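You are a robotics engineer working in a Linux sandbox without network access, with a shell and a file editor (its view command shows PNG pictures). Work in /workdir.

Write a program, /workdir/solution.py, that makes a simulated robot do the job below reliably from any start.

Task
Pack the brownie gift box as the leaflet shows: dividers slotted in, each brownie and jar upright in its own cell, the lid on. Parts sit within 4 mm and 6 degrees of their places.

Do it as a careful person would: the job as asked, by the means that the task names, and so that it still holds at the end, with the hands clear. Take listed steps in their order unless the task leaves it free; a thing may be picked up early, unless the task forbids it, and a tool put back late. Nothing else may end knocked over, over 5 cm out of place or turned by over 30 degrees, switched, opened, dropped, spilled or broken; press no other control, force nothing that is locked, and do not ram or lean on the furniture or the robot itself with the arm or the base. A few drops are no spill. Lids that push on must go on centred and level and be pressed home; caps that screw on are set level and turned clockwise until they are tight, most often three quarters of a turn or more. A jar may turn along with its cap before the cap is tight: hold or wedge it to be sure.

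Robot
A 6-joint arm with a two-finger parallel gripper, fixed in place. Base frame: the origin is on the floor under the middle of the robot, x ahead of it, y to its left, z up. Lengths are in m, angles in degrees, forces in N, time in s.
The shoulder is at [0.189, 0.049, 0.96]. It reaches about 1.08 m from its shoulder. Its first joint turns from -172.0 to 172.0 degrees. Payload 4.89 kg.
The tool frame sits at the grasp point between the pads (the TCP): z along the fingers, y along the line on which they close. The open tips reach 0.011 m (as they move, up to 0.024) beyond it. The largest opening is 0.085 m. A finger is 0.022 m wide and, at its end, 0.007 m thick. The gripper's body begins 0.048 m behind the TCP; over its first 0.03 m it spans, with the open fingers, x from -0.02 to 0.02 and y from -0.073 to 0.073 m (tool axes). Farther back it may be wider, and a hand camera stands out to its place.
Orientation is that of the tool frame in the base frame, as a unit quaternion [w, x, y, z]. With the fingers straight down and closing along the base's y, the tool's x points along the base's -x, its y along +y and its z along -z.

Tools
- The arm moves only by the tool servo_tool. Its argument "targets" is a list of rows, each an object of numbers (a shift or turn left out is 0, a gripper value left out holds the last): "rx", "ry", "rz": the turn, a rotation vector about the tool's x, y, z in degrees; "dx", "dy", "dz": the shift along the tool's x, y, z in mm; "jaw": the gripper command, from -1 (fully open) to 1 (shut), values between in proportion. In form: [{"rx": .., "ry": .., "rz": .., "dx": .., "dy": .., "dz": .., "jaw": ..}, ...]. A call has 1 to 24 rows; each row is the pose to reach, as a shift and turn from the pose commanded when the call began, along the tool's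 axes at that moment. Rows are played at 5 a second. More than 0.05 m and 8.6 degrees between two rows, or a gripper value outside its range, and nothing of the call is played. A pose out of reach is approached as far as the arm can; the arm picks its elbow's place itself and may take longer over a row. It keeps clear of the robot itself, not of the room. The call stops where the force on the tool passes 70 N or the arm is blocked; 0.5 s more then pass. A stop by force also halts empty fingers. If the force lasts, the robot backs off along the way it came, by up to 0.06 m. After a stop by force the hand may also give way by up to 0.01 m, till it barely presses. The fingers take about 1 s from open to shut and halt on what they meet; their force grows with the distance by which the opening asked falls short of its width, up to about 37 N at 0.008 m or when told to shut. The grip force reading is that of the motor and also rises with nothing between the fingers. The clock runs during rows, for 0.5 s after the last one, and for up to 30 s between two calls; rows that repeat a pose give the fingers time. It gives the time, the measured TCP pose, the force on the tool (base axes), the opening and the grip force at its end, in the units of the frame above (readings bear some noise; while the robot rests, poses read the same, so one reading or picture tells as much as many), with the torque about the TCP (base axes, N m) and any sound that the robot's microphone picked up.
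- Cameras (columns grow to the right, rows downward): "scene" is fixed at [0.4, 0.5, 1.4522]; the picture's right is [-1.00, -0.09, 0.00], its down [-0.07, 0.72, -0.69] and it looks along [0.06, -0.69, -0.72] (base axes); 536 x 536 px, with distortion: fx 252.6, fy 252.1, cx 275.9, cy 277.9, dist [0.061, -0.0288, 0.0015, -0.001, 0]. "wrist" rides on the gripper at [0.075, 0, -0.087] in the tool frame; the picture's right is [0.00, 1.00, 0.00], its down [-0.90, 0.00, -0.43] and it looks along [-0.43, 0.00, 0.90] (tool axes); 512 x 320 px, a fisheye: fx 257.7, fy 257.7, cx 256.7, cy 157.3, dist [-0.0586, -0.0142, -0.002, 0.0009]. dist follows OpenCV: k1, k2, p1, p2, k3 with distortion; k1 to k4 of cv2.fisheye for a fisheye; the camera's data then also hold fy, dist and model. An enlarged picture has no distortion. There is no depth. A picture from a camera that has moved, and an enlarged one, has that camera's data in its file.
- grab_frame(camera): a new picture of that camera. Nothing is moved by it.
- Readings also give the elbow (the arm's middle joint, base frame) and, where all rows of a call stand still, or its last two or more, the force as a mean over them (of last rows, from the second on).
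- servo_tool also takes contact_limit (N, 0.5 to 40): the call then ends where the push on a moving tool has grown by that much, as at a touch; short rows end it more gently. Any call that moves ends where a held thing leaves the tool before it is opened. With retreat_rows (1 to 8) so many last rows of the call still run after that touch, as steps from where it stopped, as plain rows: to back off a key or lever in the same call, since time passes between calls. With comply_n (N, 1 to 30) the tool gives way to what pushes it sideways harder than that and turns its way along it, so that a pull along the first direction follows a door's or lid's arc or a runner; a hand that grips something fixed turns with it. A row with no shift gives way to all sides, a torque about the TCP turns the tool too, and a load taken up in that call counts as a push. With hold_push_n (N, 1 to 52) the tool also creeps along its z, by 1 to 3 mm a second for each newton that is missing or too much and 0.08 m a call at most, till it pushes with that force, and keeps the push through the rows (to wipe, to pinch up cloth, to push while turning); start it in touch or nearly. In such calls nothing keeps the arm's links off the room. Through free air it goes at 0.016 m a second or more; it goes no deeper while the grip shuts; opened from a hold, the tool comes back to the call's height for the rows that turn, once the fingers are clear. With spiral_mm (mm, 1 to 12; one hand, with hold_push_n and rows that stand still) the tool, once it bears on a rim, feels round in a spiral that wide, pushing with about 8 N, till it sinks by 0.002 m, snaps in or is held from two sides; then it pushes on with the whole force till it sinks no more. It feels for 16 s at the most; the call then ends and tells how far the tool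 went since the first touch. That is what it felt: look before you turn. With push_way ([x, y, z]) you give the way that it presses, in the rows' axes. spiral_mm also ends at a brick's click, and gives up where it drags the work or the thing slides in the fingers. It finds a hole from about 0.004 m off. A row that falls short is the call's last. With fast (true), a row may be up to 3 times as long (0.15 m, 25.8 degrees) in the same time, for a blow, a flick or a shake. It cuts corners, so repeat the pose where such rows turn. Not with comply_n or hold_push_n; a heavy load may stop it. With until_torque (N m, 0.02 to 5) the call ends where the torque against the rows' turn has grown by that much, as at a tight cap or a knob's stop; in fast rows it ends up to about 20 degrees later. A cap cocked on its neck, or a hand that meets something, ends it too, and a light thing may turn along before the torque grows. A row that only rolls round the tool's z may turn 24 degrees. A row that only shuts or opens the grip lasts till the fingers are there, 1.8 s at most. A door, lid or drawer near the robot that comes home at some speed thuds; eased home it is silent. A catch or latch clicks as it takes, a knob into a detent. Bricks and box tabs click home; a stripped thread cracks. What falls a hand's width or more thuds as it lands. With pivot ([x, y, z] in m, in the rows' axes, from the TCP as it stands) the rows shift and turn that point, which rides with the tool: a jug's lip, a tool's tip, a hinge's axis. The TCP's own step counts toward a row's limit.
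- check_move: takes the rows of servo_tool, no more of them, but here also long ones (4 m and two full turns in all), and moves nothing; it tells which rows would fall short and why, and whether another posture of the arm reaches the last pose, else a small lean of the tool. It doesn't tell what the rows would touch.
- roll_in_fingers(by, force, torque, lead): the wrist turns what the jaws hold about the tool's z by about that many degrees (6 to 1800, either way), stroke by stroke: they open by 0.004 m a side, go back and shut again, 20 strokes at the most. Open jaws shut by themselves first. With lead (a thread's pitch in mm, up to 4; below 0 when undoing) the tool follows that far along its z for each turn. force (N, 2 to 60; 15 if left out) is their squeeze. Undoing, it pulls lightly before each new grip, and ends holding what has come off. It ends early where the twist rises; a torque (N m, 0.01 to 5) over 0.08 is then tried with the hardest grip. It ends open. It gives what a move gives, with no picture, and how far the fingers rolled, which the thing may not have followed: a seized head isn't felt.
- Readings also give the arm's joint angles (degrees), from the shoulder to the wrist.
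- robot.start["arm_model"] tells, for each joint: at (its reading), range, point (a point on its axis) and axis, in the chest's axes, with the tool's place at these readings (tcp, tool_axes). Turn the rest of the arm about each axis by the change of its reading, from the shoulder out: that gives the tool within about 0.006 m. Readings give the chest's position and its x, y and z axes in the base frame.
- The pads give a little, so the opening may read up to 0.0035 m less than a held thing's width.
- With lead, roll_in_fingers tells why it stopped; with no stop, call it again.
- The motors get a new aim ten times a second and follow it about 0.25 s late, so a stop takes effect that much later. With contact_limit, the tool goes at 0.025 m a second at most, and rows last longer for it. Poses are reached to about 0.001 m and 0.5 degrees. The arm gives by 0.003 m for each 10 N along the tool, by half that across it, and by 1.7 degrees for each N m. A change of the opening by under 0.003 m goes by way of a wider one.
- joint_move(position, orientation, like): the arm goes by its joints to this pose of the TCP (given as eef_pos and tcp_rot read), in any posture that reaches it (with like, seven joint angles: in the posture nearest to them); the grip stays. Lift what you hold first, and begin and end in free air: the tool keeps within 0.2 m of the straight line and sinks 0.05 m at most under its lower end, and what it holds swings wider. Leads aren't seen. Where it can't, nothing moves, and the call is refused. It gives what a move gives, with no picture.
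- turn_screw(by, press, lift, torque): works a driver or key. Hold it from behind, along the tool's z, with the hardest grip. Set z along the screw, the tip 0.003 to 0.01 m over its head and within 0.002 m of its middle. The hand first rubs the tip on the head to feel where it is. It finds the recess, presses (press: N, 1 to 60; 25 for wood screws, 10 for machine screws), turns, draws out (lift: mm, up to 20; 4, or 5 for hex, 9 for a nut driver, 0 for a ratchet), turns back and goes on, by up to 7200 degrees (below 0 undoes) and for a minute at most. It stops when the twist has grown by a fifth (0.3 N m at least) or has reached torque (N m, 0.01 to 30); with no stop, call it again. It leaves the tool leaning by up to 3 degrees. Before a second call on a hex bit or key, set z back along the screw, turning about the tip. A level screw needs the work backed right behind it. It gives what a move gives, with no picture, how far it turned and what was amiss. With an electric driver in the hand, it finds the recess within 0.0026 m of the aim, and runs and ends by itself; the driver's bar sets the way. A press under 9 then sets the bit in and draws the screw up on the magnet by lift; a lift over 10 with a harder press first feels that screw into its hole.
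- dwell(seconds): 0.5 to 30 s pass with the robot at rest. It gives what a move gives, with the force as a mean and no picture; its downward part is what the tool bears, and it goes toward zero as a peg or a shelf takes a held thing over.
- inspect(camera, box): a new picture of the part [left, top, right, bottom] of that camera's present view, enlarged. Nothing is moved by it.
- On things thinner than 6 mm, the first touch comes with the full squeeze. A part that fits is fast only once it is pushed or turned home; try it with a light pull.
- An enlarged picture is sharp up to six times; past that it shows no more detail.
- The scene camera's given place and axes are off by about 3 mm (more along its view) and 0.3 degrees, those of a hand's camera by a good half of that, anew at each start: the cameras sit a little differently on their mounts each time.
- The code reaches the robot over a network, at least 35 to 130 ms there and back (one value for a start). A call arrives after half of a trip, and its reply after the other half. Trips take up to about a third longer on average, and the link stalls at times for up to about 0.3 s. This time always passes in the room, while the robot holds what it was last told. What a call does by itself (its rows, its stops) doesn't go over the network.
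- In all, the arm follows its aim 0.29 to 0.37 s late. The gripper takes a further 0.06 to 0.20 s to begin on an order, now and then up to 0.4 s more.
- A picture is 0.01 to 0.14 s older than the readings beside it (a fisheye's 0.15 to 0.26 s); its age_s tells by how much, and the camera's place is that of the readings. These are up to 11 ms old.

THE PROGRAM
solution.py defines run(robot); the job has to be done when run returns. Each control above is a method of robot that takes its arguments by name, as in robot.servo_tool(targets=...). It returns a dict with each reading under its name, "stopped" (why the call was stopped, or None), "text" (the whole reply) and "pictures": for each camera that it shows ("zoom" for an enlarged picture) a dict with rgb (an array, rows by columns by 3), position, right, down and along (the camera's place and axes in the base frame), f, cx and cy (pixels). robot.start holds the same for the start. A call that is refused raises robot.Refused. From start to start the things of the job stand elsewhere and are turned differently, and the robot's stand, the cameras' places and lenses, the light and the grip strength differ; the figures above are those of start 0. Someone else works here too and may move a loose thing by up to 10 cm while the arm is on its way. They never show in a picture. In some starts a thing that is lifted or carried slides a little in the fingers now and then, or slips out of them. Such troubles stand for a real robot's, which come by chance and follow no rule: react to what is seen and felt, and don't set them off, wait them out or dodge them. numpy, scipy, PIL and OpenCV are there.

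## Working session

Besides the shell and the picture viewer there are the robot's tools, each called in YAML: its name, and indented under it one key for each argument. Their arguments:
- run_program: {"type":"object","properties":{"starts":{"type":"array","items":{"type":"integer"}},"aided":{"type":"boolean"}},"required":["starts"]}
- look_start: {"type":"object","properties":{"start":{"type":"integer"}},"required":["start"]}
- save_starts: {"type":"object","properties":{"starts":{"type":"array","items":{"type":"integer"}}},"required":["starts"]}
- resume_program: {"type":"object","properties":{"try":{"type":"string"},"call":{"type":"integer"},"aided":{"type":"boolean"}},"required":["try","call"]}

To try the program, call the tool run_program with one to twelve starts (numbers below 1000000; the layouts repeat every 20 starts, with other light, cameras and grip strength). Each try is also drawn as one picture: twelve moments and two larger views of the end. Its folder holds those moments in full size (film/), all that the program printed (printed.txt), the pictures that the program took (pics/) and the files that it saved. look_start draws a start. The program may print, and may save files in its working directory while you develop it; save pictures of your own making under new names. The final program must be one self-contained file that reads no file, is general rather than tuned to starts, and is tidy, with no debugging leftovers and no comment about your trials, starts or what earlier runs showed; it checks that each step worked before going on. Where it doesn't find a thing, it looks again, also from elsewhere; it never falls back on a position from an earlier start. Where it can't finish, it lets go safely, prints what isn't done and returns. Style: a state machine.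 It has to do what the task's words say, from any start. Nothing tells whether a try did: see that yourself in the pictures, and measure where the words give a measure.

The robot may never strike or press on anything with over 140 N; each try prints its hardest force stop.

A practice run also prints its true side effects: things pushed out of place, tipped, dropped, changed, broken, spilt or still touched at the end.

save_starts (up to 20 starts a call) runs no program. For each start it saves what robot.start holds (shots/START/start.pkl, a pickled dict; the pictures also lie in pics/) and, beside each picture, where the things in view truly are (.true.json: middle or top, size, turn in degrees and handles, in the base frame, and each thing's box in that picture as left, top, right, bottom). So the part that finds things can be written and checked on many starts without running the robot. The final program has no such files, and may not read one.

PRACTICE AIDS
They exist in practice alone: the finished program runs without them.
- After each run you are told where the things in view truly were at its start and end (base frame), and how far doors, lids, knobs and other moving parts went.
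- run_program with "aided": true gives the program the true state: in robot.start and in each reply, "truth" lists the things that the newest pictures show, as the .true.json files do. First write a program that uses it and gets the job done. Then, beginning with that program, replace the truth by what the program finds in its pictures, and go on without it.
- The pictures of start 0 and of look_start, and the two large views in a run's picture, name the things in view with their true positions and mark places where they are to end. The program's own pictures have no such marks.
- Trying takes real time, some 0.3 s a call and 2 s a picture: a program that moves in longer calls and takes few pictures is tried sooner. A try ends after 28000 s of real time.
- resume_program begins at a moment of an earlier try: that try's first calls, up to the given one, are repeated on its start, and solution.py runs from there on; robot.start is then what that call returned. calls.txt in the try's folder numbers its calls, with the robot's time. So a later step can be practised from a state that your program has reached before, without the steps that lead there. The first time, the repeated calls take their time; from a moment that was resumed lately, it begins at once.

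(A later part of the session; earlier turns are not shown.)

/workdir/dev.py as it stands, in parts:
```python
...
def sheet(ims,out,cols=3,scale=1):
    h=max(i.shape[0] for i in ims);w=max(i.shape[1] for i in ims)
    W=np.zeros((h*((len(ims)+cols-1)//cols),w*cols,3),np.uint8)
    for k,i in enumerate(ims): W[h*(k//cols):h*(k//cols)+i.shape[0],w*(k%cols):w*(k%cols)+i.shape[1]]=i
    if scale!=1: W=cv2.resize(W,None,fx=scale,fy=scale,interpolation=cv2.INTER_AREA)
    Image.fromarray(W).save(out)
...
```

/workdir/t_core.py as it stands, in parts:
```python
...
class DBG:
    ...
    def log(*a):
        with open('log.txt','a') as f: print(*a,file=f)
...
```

```bash
cd /workdir; cat > rep.sh <<'E'
#!/bin/bash
# rep.sh run-prefix : setbacks, nudges, tamps
for r in runs/$1*; do echo "== $r: centre $(grep -c '^centre' $r/log.txt) tamp $(grep -c '^tamp' $r/log.txt) level $(grep -c '^level' $r/log.txt) minroute $(grep route $r/log.txt | awk '{print $2}' | sort -n | head -3 | tr '\n' ' ')"; grep SETBACK $r/log.txt | cut -c9-130; done
E
chmod +x rep.sh; ./rep.sh 013; for s in 42 44 45 47 58; do grep SEAT runs/013_start$s/log.txt | cut -d' ' -f3- | tr '\n' ';' | cut -c1-600; echo; done
```

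```text
== runs/013_start41: centre 2 tamp 0 level 0 minroute 20 20 20 
382.2 grasp toffee the fingers did not close on the part None [-61. 295.  42.]
559.1 insert raspberry the part did not go in stopped in row 3: the force on [-53. -74.  90.]
588.4 check raspberry the part is not in its place None [-50. -66. 150.]
622.1 search raspberry the part is nowhere to be seen None [215. 279. 240.]
656.2 search raspberry the part is nowhere to be seen None [216. 322. 242.]
688.8 search raspberry the part is nowhere to be seen None [207. 299. 242.]
722.0 search raspberry the part is nowhere to be seen None [208. 301. 243.]
756.3 search raspberry the part is nowhere to be seen None [215. 279. 240.]
791.5 search raspberry the part is nowhere to be seen None [215. 320. 240.]
== runs/013_start42: centre 1 tamp 0 level 0 minroute 14 20 20 
370.0 grasp toffee the fingers did not close on the part None [-68. 274.  43.]
389.7 grasp toffee the fingers did not close on the part None [-71. 277.  40.]
== runs/013_start44: centre 3 tamp 0 level 4 minroute 17 17 20 
76.1 locate long the part is not where it was None [-19. 355. 117.]
129.6 align long the part is not seen in the fingers None [ 26.   0. 111.]
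145.4 align long the part is not seen in the fingers None [ 26.   1. 110.]
192.4 align short the part is not seen in the fingers None [ 21.   3. 115.]
272.7 align short the part is not seen in the fingers None [ 26.  52. 111.]
== runs/013_start45: centre 0 tamp 0 level 1 minroute 20 20 20 
150.7 insert short the part did not go in stopped in row 5: the force on [ 7.  0. 87.]
389.4 locate toffee the part is not where it was None [-102.  267.  113.]
== runs/013_start47: centre 5 tamp 0 level 2 minroute 20 20 20 
116.6 align long the part is not seen in the fingers None [ 24.   0. 109.]
188.1 align short the part is not seen in the fingers None [ 25. -48. 111.]
354.5 grasp toffee the fingers did not close on the part None [-99. 289.  40.]
== runs/013_start58: centre 4 tamp 0 level 1 minroute 20 20 20 
200.5 align short the part is not seen in the fingers None [ 25.  52. 111.]
454.9 grasp toffee the fingers did not close on the part None [-59. 223.  36.]
476.2 grasp toffee the fingers did not close on the part None [-96. 290.  40.]
497.6 grasp toffee the fingers did not close on the part None [-94. 289.  43.]
long 0.8 0.1 -0.3 0 ;long 0.8 -0.1 -0.1 0 ;shor 0.9 -0.5 -0.1 0 ;shor 0.9 0.2 -0.1 0 ;shor 0.9 -0.6 0.5 0 ;jar 1.0 1.4 -1.0 0 ;jar 0.7 1.5 1.6 0 ;toff 1.0 1.0 -1.0 0 ;toff 1.0 0.6 0.8 0 ;toff 1.0 0.1 -0.9 -1 UNNAMED;toff 1.0 0.1 -0.8 -1 ;toff 1.0 3.0 2.7 -1 UNNAMED;toff 0.9 3.0 2.7 -1 ;toff 1.0 1.0 0.5 -1 UNNAMED;toff 1.0 1.1 0.5 0 ;pist 0.9 -0.5 -0.5 -3 ;pist 1.0 -1.5 0.1 0 ;rasp 0.8 -0.6 -0.1 0 ;rasp 0.8 -0.9 2.0 3 ;blon 0.9 -0.3 -1.1 0 ;blon 0.9 -0.9 -0.3 0 ;lid 0.8 -0.2 -0.9 0 ;

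long 0.8 -0.2 0.4 0 ;long 0.8 0.4 0.3 0 ;shor 0.8 0.0 -0.0 0 ;shor 0.9 -0.1 -0.4 0 ;shor 1.0 -0.7 0.4 0 ;jar 0.9 -1.6 -1.3 0 ;jar 0.8 -2.1 -2.2 0 ;jar 0.7 -1.6 -1.0 0 ;toff 1.0 0.8 -1.5 -2 ;toff 1.0 0.5 -0.9 0 ;toff 1.0 1.7 -0.4 0 UNNAMED;toff 1.0 2.0 -0.2 0 ;toff 1.0 -0.8 -1.4 0 UNNAMED;toff 1.0 -0.9 -1.0 0 ;pist 0.9 0.5 0.1 4 ;pist 0.9 0.9 0.7 1 ;pist 1.0 3.1 -3.0 0 ;pist 0.9 -0.7 -1.0 0 ;rasp 1.0 1.1 -0.7 0 ;rasp 0.9 0.3 0.3 0 ;blon 0.8 -0.8 -1.6 0 ;blon 0.9 1.5 -0.2 -1 ;lid 0.5 0.2 -0.6 0 ;lid 0.5 0.6 -1.1 0 ;

long 0.9 -0.3 -0.3 0 ;long 0.8 0.3 -0.4 0 ;shor 0.9 -0.2 -0.3 0 ;shor 1.0 0.1 -0.4 0 ;shor 0.9 0.5 -0.4 0 ;jar 0.9 -0.2 -0.5 0 ;jar 1.0 0.6 -1.4 0 ;toff 0.8 -0.5 0.3 0 ;toff 0.8 1.0 -0.9 0 ;toff 1.0 0.4 0.3 0 UNNAMED;toff 1.0 0.6 0.7 0 ;toff 1.0 -0.5 -0.6 0 UNNAMED;toff 1.0 -0.6 -0.7 0 ;pist 1.0 -0.4 -1.0 0 ;pist 1.0 -0.9 1.1 -2 ;rasp 0.9 -0.3 -0.6 0 ;rasp 0.8 -0.6 -0.6 1 ;blon 1.0 -0.9 -1.3 0 ;blon 0.9 -1.0 0.2 -1 ;lid 0.5 0.1 1.0 0 ;lid 0.6 -0.1 0.7 0 ;

long 0.9 0.3 0.2 0 ;long 0.9 0.1 0.4 0 ;shor 0.9 -1.1 0.2 0 ;shor 0.9 -1.2 0.3 0 ;shor 1.0 0.1 -0.3 0 ;jar 0.8 1.5 -3.6 0 ;jar 1.0 0.0 -0.7 -6 ;jar 1.0 -0.7 -2.2 0 ;jar 0.7 0.0 0.3 6 ;jar 0.7 1.5 1.5 0 ;toff 1.0 0.1 -0.6 0 ;toff 0.8 0.6 -1.3 0 ;toff 1.0 -2.4 0.6 0 UNNAMED;toff 1.0 -2.6 0.8 0 ;toff 1.0 1.6 -0.9 0 UNNAMED;toff 0.9 1.5 -1.1 0 ;pist 1.0 -0.9 -0.2 0 ;pist 0.9 -0.7 1.8 2 ;rasp 0.9 -1.8 1.3 0 ;rasp 1.0 1.1 -1.3 0 ;blon 0.8 -0.7 3.1 0 ;blon 0.9 0.4 0.4 0 ;blon 0.6 -2.2 -2.0 0 ;blon 0.9 -2.1 -0.6 0 ;lid 0.4 -0.6 0.3 0 ;lid 0.5 -0.9 -0.4 0 ;

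long 0.7 -0.7 0.3 0 ;long 0.7 0.7 0.1 0 ;shor 0.9 -1.0 0.2 0 ;shor 0.9 -0.5 0.1 0 ;shor 1.0 -0.3 -0.4 0 ;jar 0.9 0.1 -0.2 6 ;jar 0.9 1.0 -2.6 0 ;jar 0.9 -1.1 -0.4 6 ;jar 1.0 -2.8 -0.6 0 ;jar 0.9 -0.9 0.2 0 ;toff 0.8 1.3 0.6 -1 ;toff 1.0 0.5 -2.0 1 ;toff 1.0 -2.4 -2.5 2 UNNAMED;toff 1.0 -2.4 -2.2 2 ;toff 1.0 -0.8 -1.0 0 ;toff 0.9 -0.4 0.3 1 UNNAMED;toff 0.9 -0.5 -0.4 1 ;pist 1.0 0.3 -0.6 0 ;pist 1.0 0.6 -0.9 0 ;rasp 0.9 0.9 -1.1 0 ;rasp 1.0 0.5 -1.3 0 ;blon 0.9 0.6 -1.0 0 ;blon 0.7 1.1 1.9 -1 ;lid 0.4 0.5 0.1 0 ;lid 0.5 0.6 -0.6 0 ;lid 0.6 0.6 -0.9 0 ;
```

```bash
cd /workdir; cat > ends.py <<'E'
import sys,glob,cv2,numpy as np; from dev import sheet; from PIL import Image
ims=[]
for r in sorted(glob.glob(f'runs/{sys.argv[1]}*')):
    f=np.array(Image.open(sorted(glob.glob(r+'/film/*.png'))[-1]).convert('RGB')); p=np.array(Image.open(sorted(glob.glob(r+'/pics/*.png'))[-1]).convert('RGB'))
    f=cv2.resize(f[130:430,20:400],(380,300)); p=cv2.resize(p,(300,300),interpolation=cv2.INTER_AREA)
    im=np.hstack([f,p]).copy(); cv2.putText(im,r.split('start')[1],(5,22),0,.8,(255,0,0),2); ims.append(im)
sheet(ims,'v/a.png',2 if len(ims)<9 else 3,1 if len(ims)<9 else .75)
E
python ends.py 013
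```

```text
(no output)
```

View /workdir/v/a.png

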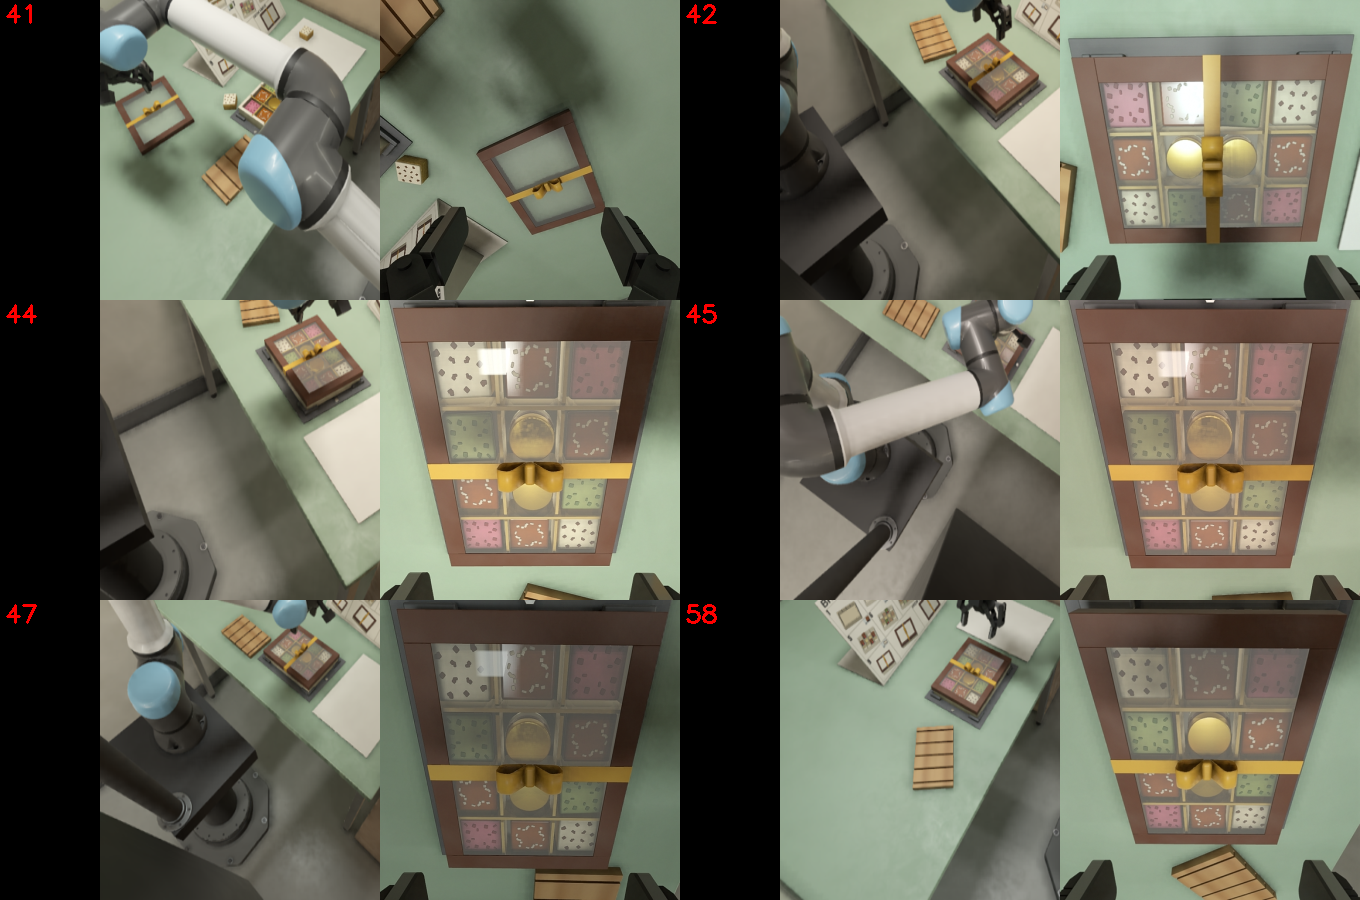

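```bash
cd /workdir; grep -B24 -A32 "SETBACK 559" runs/013_start41/log.txt | grep -v "route\|shape" | cut -c1-175; for s in 44 47 58; do grep -B3 "SETBACK.*align" runs/013_start$s/log.txt | grep "view\|held" | tr '\n' ' '; echo; done
```

```text
    t533.9 n16 [ 947.1 -537.1  849.5] err[ 0.5 -0.5 -3. ] F[0.33, -0.28, 0.2] T[0.02, 0.04, -0.01] w60.2 g0.1    
    view 74 locate
      remeasure raspberry 0.94 0.41 [-0.7  2.3  2.3] [-4.1 -4.   1.1] z 0.0027 lean 4.7
grasp raspberry
      plan raspberry 3.9 (9.833, 90.0, -30.0, 0.0, 16.0, 0.055, 0.041, 0.012, 0.0)
    t540.1 n24 [ 920.6 -503.1  817.8] err[ 0.6 -1.2  0.6] F[0.0, -0.3, -0.1] T[0.0, 0.03, 0.02] w55.3 g0.1    
    t541.6 n4 [ 945.2 -538.7  811.3] err[ 0.2 -0.7  1. ] F[0.52, -0.24, 0.13] T[0.01, 0.05, 0.01] w55.3 g0.1    
    t543.7 n3 [ 945.1 -538.4  785.3] err[ 0.1 -0.4  0. ] F[-0.25, 0.01, -0.29] T[0.01, 0.03, 0.0] w55.3 g0.0 {'contact_limit': 6}   
    t545.4 n3 [ 945.1 -538.4  785.4] err[ 0.1 -0.3  0.1] F[-0.07, 0.0, 0.03] T[-0.01, 0.01, 0.0] w42.4 g12.9    
    t547.2 n6 [ 946.9 -536.9  855.3] err[1.9 1.2 0. ] F[-0.2, -0.7, 0.0] T[0.01, 0.02, 0.0] w42.4 g13.0    
carry raspberry
    t550.8 n14 [ 656.  -216.4  853.1] err[-0.2  0.6 -1. ] F[-0.38, 0.41, -0.42] T[-0.01, 0.03, 0.03] w42.4 g12.5    
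align raspberry
    view 75 align
      held 0.81 0.0 [-0.9 -2.4 -6.9] [-14.4  -0.4   0.3]
insert raspberry
    t553.0 n6 [ 658.9 -216.1  860.2] err[-0.   0.1  0.6] F[0.02, -0.13, -0.34] T[-0.01, -0.01, -0.01] w42.4 g12.8    
    t555.2 n8 [ 659.5 -216.2  842.4] err[0.6 0.  0.8] F[0.31, 0.04, -0.11] T[0.0, 0.02, 0.02] w42.4 g12.8 {'contact_limit': 5}   
    t557.9 n10 [ 659.2 -215.4  831.7] err[0.3 0.8 0.1] F[-0.01, 0.14, -0.33] T[0.0, -0.01, 0.02] w42.4 g12.5 {'contact_limit': 5}   
    t559.1 n8 [ 659.3 -215.7  830.4] err[ 0.4  0.5 18.6] F[1.2, -0.1, 0.1] T[0.03, 0.0, 0.0] w42.4 g13.1 {'contact_limit': 5}  stopped in row 3: the force on the tool changed 
      insert True [ 0.6 -0.5 30.8] [-0.3 -0.3  0.1] 18.6 [ 1.2 -0.1  0.1]
SETBACK 559.1 insert raspberry the part did not go in stopped in row 3: the force on [-53. -74.  90.]
recover raspberry
lift_out raspberry
    t561.0 n6 [ 659.1 -215.4  856.9] err[-0.2  0.3  0.9] F[0.0, -0.14, -0.57] T[0.01, 0.02, -0.01] w42.4 g12.8    
carry raspberry
    t562.4 n3 [ 659.  -216.8  862.8] err[ 0.1 -0.6  0.2] F[-0.09, -0.09, -0.85] T[0.01, -0.03, -0.02] w42.4 g13.4    
align raspberry
    view 76 align
      held 0.75 0.0 [-0.1  1.  -2.7] [-19.2  -7.   -3.6]
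insert raspberry
    t564.8 n7 [ 667.  -213.9  861.9] err[-0.9 -0.7  0.4] F[-0.15, 0.2, -0.63] T[-0.02, -0.05, 0.0] w42.4 g13.0    
    t567.1 n8 [ 667.8 -213.6  844.4] err[-0.1 -0.4  0.9] F[0.17, 0.0, -0.39] T[0.0, -0.04, 0.03] w42.4 g13.5 {'contact_limit': 5}   
    t569.8 n10 [ 667.7 -213.6  833.1] err[-0.2 -0.4 -0.4] F[0.08, 0.18, -0.4] T[-0.01, -0.01, 0.01] w42.4 g12.9 {'contact_limit': 5}   
    t572.0 n9 [ 669.1 -213.4  812.6] err[ 1.2 -0.2  2.1] F[0.2, -0.2, 0.0] T[0.04, -0.02, -0.03] w42.4 g12.4 {'contact_limit': 5}  stopped in row 8: the force on the tool chan
      insert True [-0.3 -1.3 11.1] [-0.2  0.2  0.1] 2.1 [ 0.2 -0.2  0. ]
release raspberry
    t573.5 n3 [ 669.1 -213.3  812.7] err[0.  0.1 0.1] F[-0.03, -0.03, -0.18] T[-0.02, -0.02, 0.01] w51.2 g0.1    
    t574.4 n1 [ 668.8 -213.4  853.3] err[-0.3  0.   0.7] F[-0.4, 0.0, -0.7] T[-0.02, -0.01, 0.01] w51.2 g0.0    
check raspberry
    t576.5 n7 [ 609.8 -217.5  881.3] err[-0.3 -0.1  0.8] F[-0.23, 0.01, 0.37] T[0.02, -0.01, 0.0] w85.1 g0.0    
    view 77 check
    view 78 check
      track 1.0 [-2.3  0.1 -0. ] [-0.   0.  -0.5]
SEAT 576 rasp 0.7 -0.3 -1.2 0 UNNAMED
    t580.9 n17 [ 659.6 -246.8  887. ] err[ 0.2 -0.1 -0.7] F[-0.28, 0.02, 0.15] T[-0.01, 0.0, 0.0] w85.1 g0.0    
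    view 79 check
    view 80 check
      track 1.0 [ 0.1 -0.2 -0. ] [ 0.  0. -0.]
SEAT 581 rasp 0.4 -0.3 0.5 0 UNNAMED
    view 19 align       held 0.88 0.0 [-4.   0.6 -0. ] [ 0.   0.  -0.4]     view 20 align       held 0.89 0.0 [-4.   0.4  0. ] [ 0.   0.  -0.4]     view 24 align       held 0.57 0.0 [ 4.  -1.3  0. ] [-0.   0.  -0.3]     view 31 align       held 0.5 0.0 [ 4.  0. -0.] [0.  0.  0.9] 
    view 17 align       held 0.44 0.0 [-0.  -0.5 -0. ] [ 0.   0.  -0.7]     view 24 align       held 0.56 1.0 [-0.   0.3  0. ] [ 0.   0.  -0.7] 
    view 26 align       held 0.56 0.56 [-5.4 -1.3 -0. ] [ 0.   0.  -0.1] 
```

```bash
cd /workdir && wc -l src/*.py && cat src/10_geom.py src/05_dbg.py src/20_arm.py src/30_view.py
```

```text
   30 src/05_dbg.py
  114 src/10_geom.py
   99 src/20_arm.py
  163 src/30_view.py
  175 src/40_fit.py
  106 src/50_motion.py
  114 src/55_room.py
  220 src/60_parts.py
  176 src/65_find.py
  163 src/70_bench.py
  354 src/80_job.py
 1714 total
import collections
import copy
import functools
import itertools

import cv2
import numpy as np
from scipy.ndimage import median_filter
from scipy.spatial.transform import Rotation

MM = 0.001
UP = np.array([0.0, 0, 1])
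SIDES = [(side * np.eye(3)[axis], np.eye(3)[1 - axis]) for axis in (0, 1) for side in (1, -1)]


# ---------------------------------------------------------------- geometry
# A pose is a 4 x 4 matrix. Lengths are in metres and angles in degrees.

def pose(rot=np.eye(3), at=(0, 0, 0)):
    out = np.eye(4)
    out[:3, :3], out[:3, 3] = rot, at
    return out


def shift(x=0.0, y=0.0, z=0.0):
    return pose(at=(x, y, z))


def turn(x=0.0, y=0.0, z=0.0):
    return pose(Rotation.from_rotvec([x, y, z], degrees=True).as_matrix())


def inv(frame):
    return pose(frame[:3, :3].T, -frame[:3, :3].T @ frame[:3, 3])


def apply(frame, points):
    return np.asarray(points, float) @ frame[:3, :3].T + frame[:3, 3]


def rotvec(frame):
    return Rotation.from_matrix(frame[:3, :3]).as_rotvec(degrees=True)


def unit(vectors):
    return vectors / (np.linalg.norm(vectors, axis=-1, keepdims=True) + 1e-12)


def wrap(angle, period=360.0):
    return (angle + period / 2) % period - period / 2


def heading(frame):
    return np.degrees(np.arctan2(frame[1, 0], frame[0, 0]))


def lean(frame):
    """Angle between a frame's z axis and the vertical."""
    return np.degrees(np.arccos(np.clip(frame[2, 2], -1, 1)))


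def apart(a, b):
    return np.linalg.norm(a[:3, 3] - b[:3, 3])


def travel(a, b):
    """About how far the hand moves between two poses."""
    cosine = np.clip(((a[:3, :3] * b[:3, :3]).sum() - 1) / 2, -1, 1)
    return apart(a, b) + 0.1 * np.arccos(cosine)


def corners(half):
    return np.array(list(itertools.product((-1, 1), repeat=3))) * half


def swing_twist(frame):
    """Splits a frame's rotation into turn(z=twist) @ turn(*swing), with a swing about a level axis."""
    swing = unit(np.cross(frame[2, :3], UP)) * lean(frame)
    return swing, heading(frame @ turn(*-swing))


class Block:
    """An oriented box, used for obstacles and for things that hide others."""

    def __init__(self, frame, half):
        self.frame, self.half = frame, np.asarray(half, float)

    @classmethod
    def between(cls, low, high, frame=np.eye(4)):
        low, high = np.asarray(low, float), np.asarray(high, float)
        return cls(frame @ shift(*(low + high) / 2), np.abs(high - low) / 2)

    def moved(self, frame):
        return Block(frame @ self.frame, self.half)

    def distance(self, points):
        over = np.abs(apply(inv(self.frame), points)) - self.half
        return np.linalg.norm(np.maximum(over, 0), axis=-1) + np.minimum(over.max(-1), 0)

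    def hides(self, eye, points, margin=0.0):
        back = inv(self.frame)
        origin = apply(back, eye)
        way = apply(back, points) - origin
        way = np.where(np.abs(way) < 1e-9, 1e-9, way)
        a, b = (-self.half - margin - origin) / way, (self.half + margin - origin) / way
        near, far = np.minimum(a, b).max(-1), np.maximum(a, b).min(-1)
        return (near < far) & (near < 1) & (far > 0)

    def skin(self, step):
        """Points spread over the surface."""
        axes = [np.linspace(-h, h, max(2, int(np.ceil(2 * h / step)) + 1)) for h in self.half]
        grid = np.stack(np.meshgrid(*axes), -1).reshape(-1, 3)
        return apply(self.frame, grid[(np.abs(grid) > self.half - 1e-9).any(1)])

class DBG:
    import pickle as _p
    n=0; ncall=0; tag=''; quiet=False
    @staticmethod
    def call(arm,batch,options):
        r=arm.reply; e=inv(batch[-1])@arm.tool
        sol=arm.kinematics.solve(arm.tool)
        dj=np.abs(sol[0]-r['joint angles']).max() if sol else -1
        DBG.log(f"    t{r['time']} n{len(batch)} {np.round(arm.tool[:3,3]*1000,1)} err{np.round((arm.tool[:3,3]-batch[-1][:3,3])*1000,1)} F{r.get('mean force',r['contact_force'])} T{r['ft_torque']} w{r['grip_width']*1000:.1f} g{r['finger_force']}",options or '',f'DJ{dj:.1f} {r["joint angles"]} {np.round(sol[0],1) if sol else 0}' if dj>2 or dj<0 else '',r['stopped'] or '',{k:v for k,v in r.items() if k not in DBG.known} or '')
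    known=('mean force','stopped','text','time','eef_pos','tcp_rot','contact_force','ft_torque','grip_width','finger_force','joint angles','elbow',"joints allow a turn about the tool's z of",'chest position','chest axes','truth','pictures')
    @staticmethod
    def view(arm,view,picture):
        DBG.n+=1
        d={k:v for k,v in picture.items() if k!='rgb'}
        with open('views.pkl','ab') as f: DBG._p.dump(dict(n=DBG.n,pic=d,correction=arm.correction,opening=arm.opening,tag=DBG.tag,time=arm.reply['time'],key=int(view.rgb.astype(int).sum()),truth=arm.reply.get('truth')),f)
        view.n=DBG.n
        DBG.log(f"    view {DBG.n} {DBG.tag}")
    @staticmethod
    def save(name,obj):
        with open(name+'.pkl','wb') as f: DBG._p.dump(obj,f)
    @staticmethod
    def log(*a):
        with open('log.txt','a') as f: print(*a,file=f)
    @staticmethod
    def P(T): return f'{np.round(T[:3,3]*1000,1)} {np.round(rotvec(T),1)}'
    @staticmethod
    def seat(*a): DBG.log('SEAT',*a)
    @staticmethod
    def say(*a,**k): DBG.log(*a); print(*a,**k)
np.set_printoptions(suppress=True)

# ---------------------------------------------------------------- hand and arm

FULL_OPENING = 85 * MM
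FINGERS_DOWN = turn(y=180)
CAMERA_MOUNT = pose(Rotation.from_euler("ZXZ", [-90, 25.5, 180], degrees=True).as_matrix(),
                    (0.075, 0, -0.087))


def tip_reach(opening):
    """How far the finger tips stand beyond the TCP; they swing on a parallel linkage."""
    link = 57.5 * MM
    return np.sqrt(link ** 2 - (opening / 2 - 5.7 * MM) ** 2) - 33 * MM


def hand_blocks(opening):
    """The gripper at this opening as boxes in the tool frame; the two pads come first."""
    w, tip = opening / 2 / MM, tip_reach(opening) / MM
    finger = [((-11, w, tip - 38), (11, w + 7.5, tip)),
              ((-8, w + 7, tip - 38), (8, w + 14, tip - 17)),
              ((-14, w + 1, tip - 58), (14, w + 22, tip - 34)),
              ((-14, w + 12, -62), (14, w + 33, tip - 43)),
              ((-20, 6, -92), (20, w + 16, tip - 40)),
              ((-14, 24, -96), (14, 69, -58))]
    parts = [(np.multiply(low, (1, side, 1)), np.multiply(high, (1, side, 1)))
             for low, high in finger for side in (1, -1)]
    parts.append(((-32, -43, -142), (32, 43, -64)))
    return [Block.between(np.multiply(low, MM), np.multiply(high, MM)) for low, high in parts]


@functools.cache
def hand_skin(opening):
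    """Points on everything that rides on the flange, in the tool frame."""
    extras = [Block.between((-0.017, -0.017, -0.036), (0.017, 0.017, 0), CAMERA_MOUNT),
              Block.between((0.03, -0.008, -0.135), (0.085, 0.008, -0.105)),
              Block.between((-0.062, -0.024, -0.155), (-0.03, 0.024, -0.078))]
    blocks = hand_blocks(opening)
    return np.vstack([b.skin(0.008) for b in blocks[:2]] + [b.skin(0.018) for b in blocks[2:] + extras])


class Kinematics:
    """Closed-form model of the arm in its elbow-up, wrist-down posture."""

    def __init__(self, start):
        model = start["arm_model"]
        point, axis = np.array(model["point"]), np.array(model["axis"])
        self.foot = np.array(start["chest position"]) + point[0]
        across = axis[1]

        def span(a, b):
            return np.linalg.norm(np.cross(point[b] - point[a], across))

        self.upper, self.fore = span(1, 3), span(3, 4)
        self.sideways = (point[5] - point[0]) @ across
        self.outward = abs((point[6] - point[5]) @ axis[5])
        self.to_tcp = (np.array(model["tcp"]) - point[5]) @ axis[6]
        self.range = np.array(model["range"])

    def solve(self, tool):
        """Returns the joint angles and the arm as spheres, or None out of reach."""
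        along = tool[:3, 2]
        wrist = tool[:3, 3] - along * self.to_tcp - self.foot
        radius = np.hypot(*wrist[:2])
        if radius < self.sideways + 0.03:
            return None
        pan = np.arctan2(wrist[1], wrist[0]) - np.arcsin(self.sideways / radius)
        out = np.array([np.cos(pan), np.sin(pan), 0])
        across = np.cross(UP, out)
        neck = unit(np.cross(along, across))
        knuckle = wrist - neck * self.outward
        r, h = knuckle @ out, knuckle[2]
        reach = np.hypot(r, h)
        bend = (reach ** 2 - self.upper ** 2 - self.fore ** 2) / (2 * self.upper * self.fore)
        if abs(bend) > 1:
            return None
        bend = np.arccos(bend)
        lift = np.arctan2(r, h) - np.arctan2(self.fore * np.sin(bend),
                                             self.upper + self.fore * np.cos(bend))
        elbow = self.upper * (out * np.sin(lift) + UP * np.cos(lift))
        pitch = lift + bend - np.arctan2(-neck[2], neck @ out)
        swing = np.arccos(along @ across)
        roll = np.arctan2(-tool[:3, 1] @ -neck, -tool[:3, 0] @ neck)
        angles = np.degrees([pan, lift, 0, bend, pitch, swing, roll])
        inner = knuckle - across * self.sideways
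        links = [(across * 0.138, elbow + across * 0.138, 0.062),
                 (elbow + across * 0.15, elbow, 0.068),
                 (elbow, inner, 0.048),
                 (inner - across * 0.016, knuckle, 0.05),
                 (knuckle - neck * 0.018, wrist, 0.05),
                 (wrist - along * 0.018, wrist + along * 0.09, 0.048)]
        steps = np.linspace(0, 1, 7)[:, None]
        centres = np.vstack([a + steps * (b - a) for a, b, _ in links]) + self.foot
        return angles, centres, np.repeat([radius for _, _, radius in links], len(steps))

    def slack(self, angles):
        """Degrees left to the nearest joint limit."""
        room = np.minimum(angles - self.range[:, 0], self.range[:, 1] - angles)
        return room[self.range[:, 1] > self.range[:, 0]].min()


# ---------------------------------------------------------------- pictures

def logs(colours):
    return np.log(np.maximum(colours, 0) + 8)


class View:
    """One picture with its camera model."""

    def __init__(self, picture, correction=np.eye(4), opening=None):
        self.rgb = np.asarray(picture["rgb"])
        self.colour = self.rgb.astype(np.float32)
        axes = np.array([picture["right"], picture["down"], picture["along"]], float).T
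        self.given = pose(Rotation.from_matrix(axes).as_matrix(), picture["position"])
        self.camera = self.given @ correction
        self.tool = self.given @ inv(CAMERA_MOUNT)
        self.focal = np.array([picture["f"], picture.get("fy", picture["f"])], float)
        self.centre = np.array([picture["cx"], picture["cy"]], float)
        self.lens, self.dist = picture.get("model"), picture.get("dist")
        self.size = np.array(self.rgb.shape[1::-1])
        self.hand = [] if opening is None else [b.moved(self.tool) for b in hand_blocks(opening)]

    @property
    def eye(self):
        return self.camera[:3, 3]

    def corrected(self, correction):
        other = copy.copy(self)
        other.camera = self.given @ correction
        return other

    def project(self, points):
        return self.project_local(apply(inv(self.camera), points))

    def project_local(self, local):
        flat = local[..., :2] / np.maximum(local[..., 2:], 1e-4)
        r2 = (flat ** 2).sum(-1, keepdims=True)
        if self.lens == "fisheye":
            r = np.sqrt(r2) + 1e-9
            angle = np.arctan(r)
            bent = angle * np.polyval([*self.dist[::-1], 1], angle ** 2)
            flat = np.where(angle < 1.08, flat / r * bent, 9.0)
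        elif self.lens:
            k1, k2, p1, p2, k3 = self.dist
            x, y = flat[..., :1], flat[..., 1:]
            skew = np.concatenate([2 * p1 * x * y + p2 * (r2 + 2 * x * x),
                                   2 * p2 * x * y + p1 * (r2 + 2 * y * y)], -1)
            flat = np.where(r2 < 2.5, flat * np.polyval([k3, k2, k1, 1], r2) + skew, 9.0)
        return flat * self.focal + self.centre

    def inside(self, pixels, border=2):
        return ((pixels > border) & (pixels < self.size - 1 - border)).all(-1)

    def sees(self, points, blocks=(), margin=1 * MM):
        seen = self.inside(self.project(points))
        for block in self.hand:
            seen &= ~block.hides(self.eye, points, margin)
        for block in blocks:
            seen &= ~block.hides(self.eye, points)
        return seen

    def sample(self, pixels):
        """Colours at these pixels."""
        grid = np.clip(pixels, -9, 9999).astype(np.float32).reshape(-1, pixels.shape[-2], 2)
        found = cv2.remap(self.colour, grid, None, cv2.INTER_CUBIC, borderMode=cv2.BORDER_REPLICATE)
        return found.reshape(*pixels.shape[:-1], 3)

    def free_mask(self):
        """The pixels that the hand does not cover."""
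        mask = np.ones(self.rgb.shape[:2], np.uint8)
        for block in self.hand:
            local = apply(inv(self.camera), Block(block.frame, block.half + MM).skin(0.01))
            local = local[local[:, 2] > 0.5 * np.linalg.norm(local, axis=1)]
            if len(local) > 2:
                hull = cv2.convexHull(self.project_local(local).astype(np.int32))
                cv2.fillConvexPoly(mask, hull, 0)
        return mask

    def flatten(self, chart, blocks=()):
        """Log colours on a chart's plane, and where they are valid."""
        pixels = self.project(chart.points)
        grid = np.clip(pixels, -9, 9999).astype(np.float32)
        valid = cv2.remap(self.free_mask(), grid, None, cv2.INTER_NEAREST) > 0
        valid &= self.inside(pixels)
        for block in blocks:
            valid[valid] = ~block.hides(self.eye, chart.points[valid])
        return logs(self.sample(pixels)), valid


class Chart:
    """A grid on the z = 0 plane of a frame; rows run along x and columns along y."""

    def __init__(self, frame, x_span, y_span, step):
        self.frame, self.step, self.origin = frame, step, np.array([x_span[0], y_span[0]])
        x, y = np.meshgrid(np.arange(*x_span, step), np.arange(*y_span, step), indexing="ij")
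        self.local = np.stack([x, y, 0 * x], -1)
        self.points = apply(frame, self.local)

    def seen_in(self, view):
        """The part of this chart that a view shows, or None."""
        sparse = self.local[::8, ::8]
        shown = sparse[view.inside(view.project(apply(self.frame, sparse)))]
        if len(shown) < 9:
            return None
        low = np.maximum(shown.min(0) - 8 * self.step, self.local[0, 0])
        high = np.minimum(shown.max(0) + 8 * self.step, self.local[-1, -1])
        return Chart(self.frame, (low[0], high[0]), (low[1], high[1]), self.step)

    def place(self, row, column, yaw=0.0):
        return self.frame @ shift(*(self.origin + self.step * np.array([row, column]))) @ turn(z=yaw)


def line_kernel(lines, yaw, step):
    """A filter that averages along weighted segments (a, b, weight), turned by yaw."""
    radius = int(max(np.hypot(*end) for a, b, _ in lines for end in (a, b)) / step) + 2
    kernel = np.zeros((2 * radius + 1, 2 * radius + 1), np.float32)
    for a, b, weight in lines:
        spots = np.linspace(a, b, 200) @ turn(z=yaw)[:2, :2].T / step + radius
        base = np.floor(spots).astype(int)
        for offset in itertools.product((0, 1), repeat=2):
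            share = np.prod(1 - np.abs(spots - base - offset), axis=1)
            np.add.at(kernel, tuple((base + offset).T), share * weight / len(spots))
    return kernel


def ridge_map(image, valid, yaw, width, cap):
    """How much brighter each pixel is than both its neighbours, `width` pixels off along yaw."""
    dx, dy = width * np.cos(np.radians(yaw)), width * np.sin(np.radians(yaw))
    total = np.zeros_like(image)
    masked = np.where(valid, image, np.nan).astype(np.float32)
    for sign in (1, -1):
        move = np.float32([[1, 0, sign * dy], [0, 1, sign * dx]])
        other = cv2.warpAffine(masked, move, image.shape[::-1], borderValue=np.nan)
        total += np.nan_to_num(np.clip((masked - other) / cap, -1, 1))
    return total / 2


def rectangle_scores(image, valid, chart, half, width, cap, yaws):
    """Match of a bright rectangular band (centre line at `half`) for each yaw and place."""
    a, b = half
    scores = []
    for yaw in yaws:
        total = 0
        for normal, lines in ((0, [((s * a, -b), (s * a, b), 0.25) for s in (1, -1)]),
                              (90, [((-a, s * b), (a, s * b), 0.25) for s in (1, -1)])):
            ridge = ridge_map(image, valid, yaw + normal, width / chart.step, cap)
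            total = total + cv2.filter2D(ridge, -1, line_kernel(lines, yaw, chart.step),
                                         borderType=cv2.BORDER_CONSTANT)
        scores.append(total)
    return np.array(scores)


def peaks(scores, chart, yaws, spacing, count):
    """The best places in a stack of score maps, as (score, pose)."""
    best, found = scores.max(0), []
    for _ in range(count):
        row, column = np.unravel_index(best.argmax(), best.shape)
        found.append((float(best[row, column]),
                      chart.place(row, column, yaws[scores[:, row, column].argmax()])))
        cv2.circle(best, (int(column), int(row)), int(spacing / chart.step), -9.0, -1)
    return found
```

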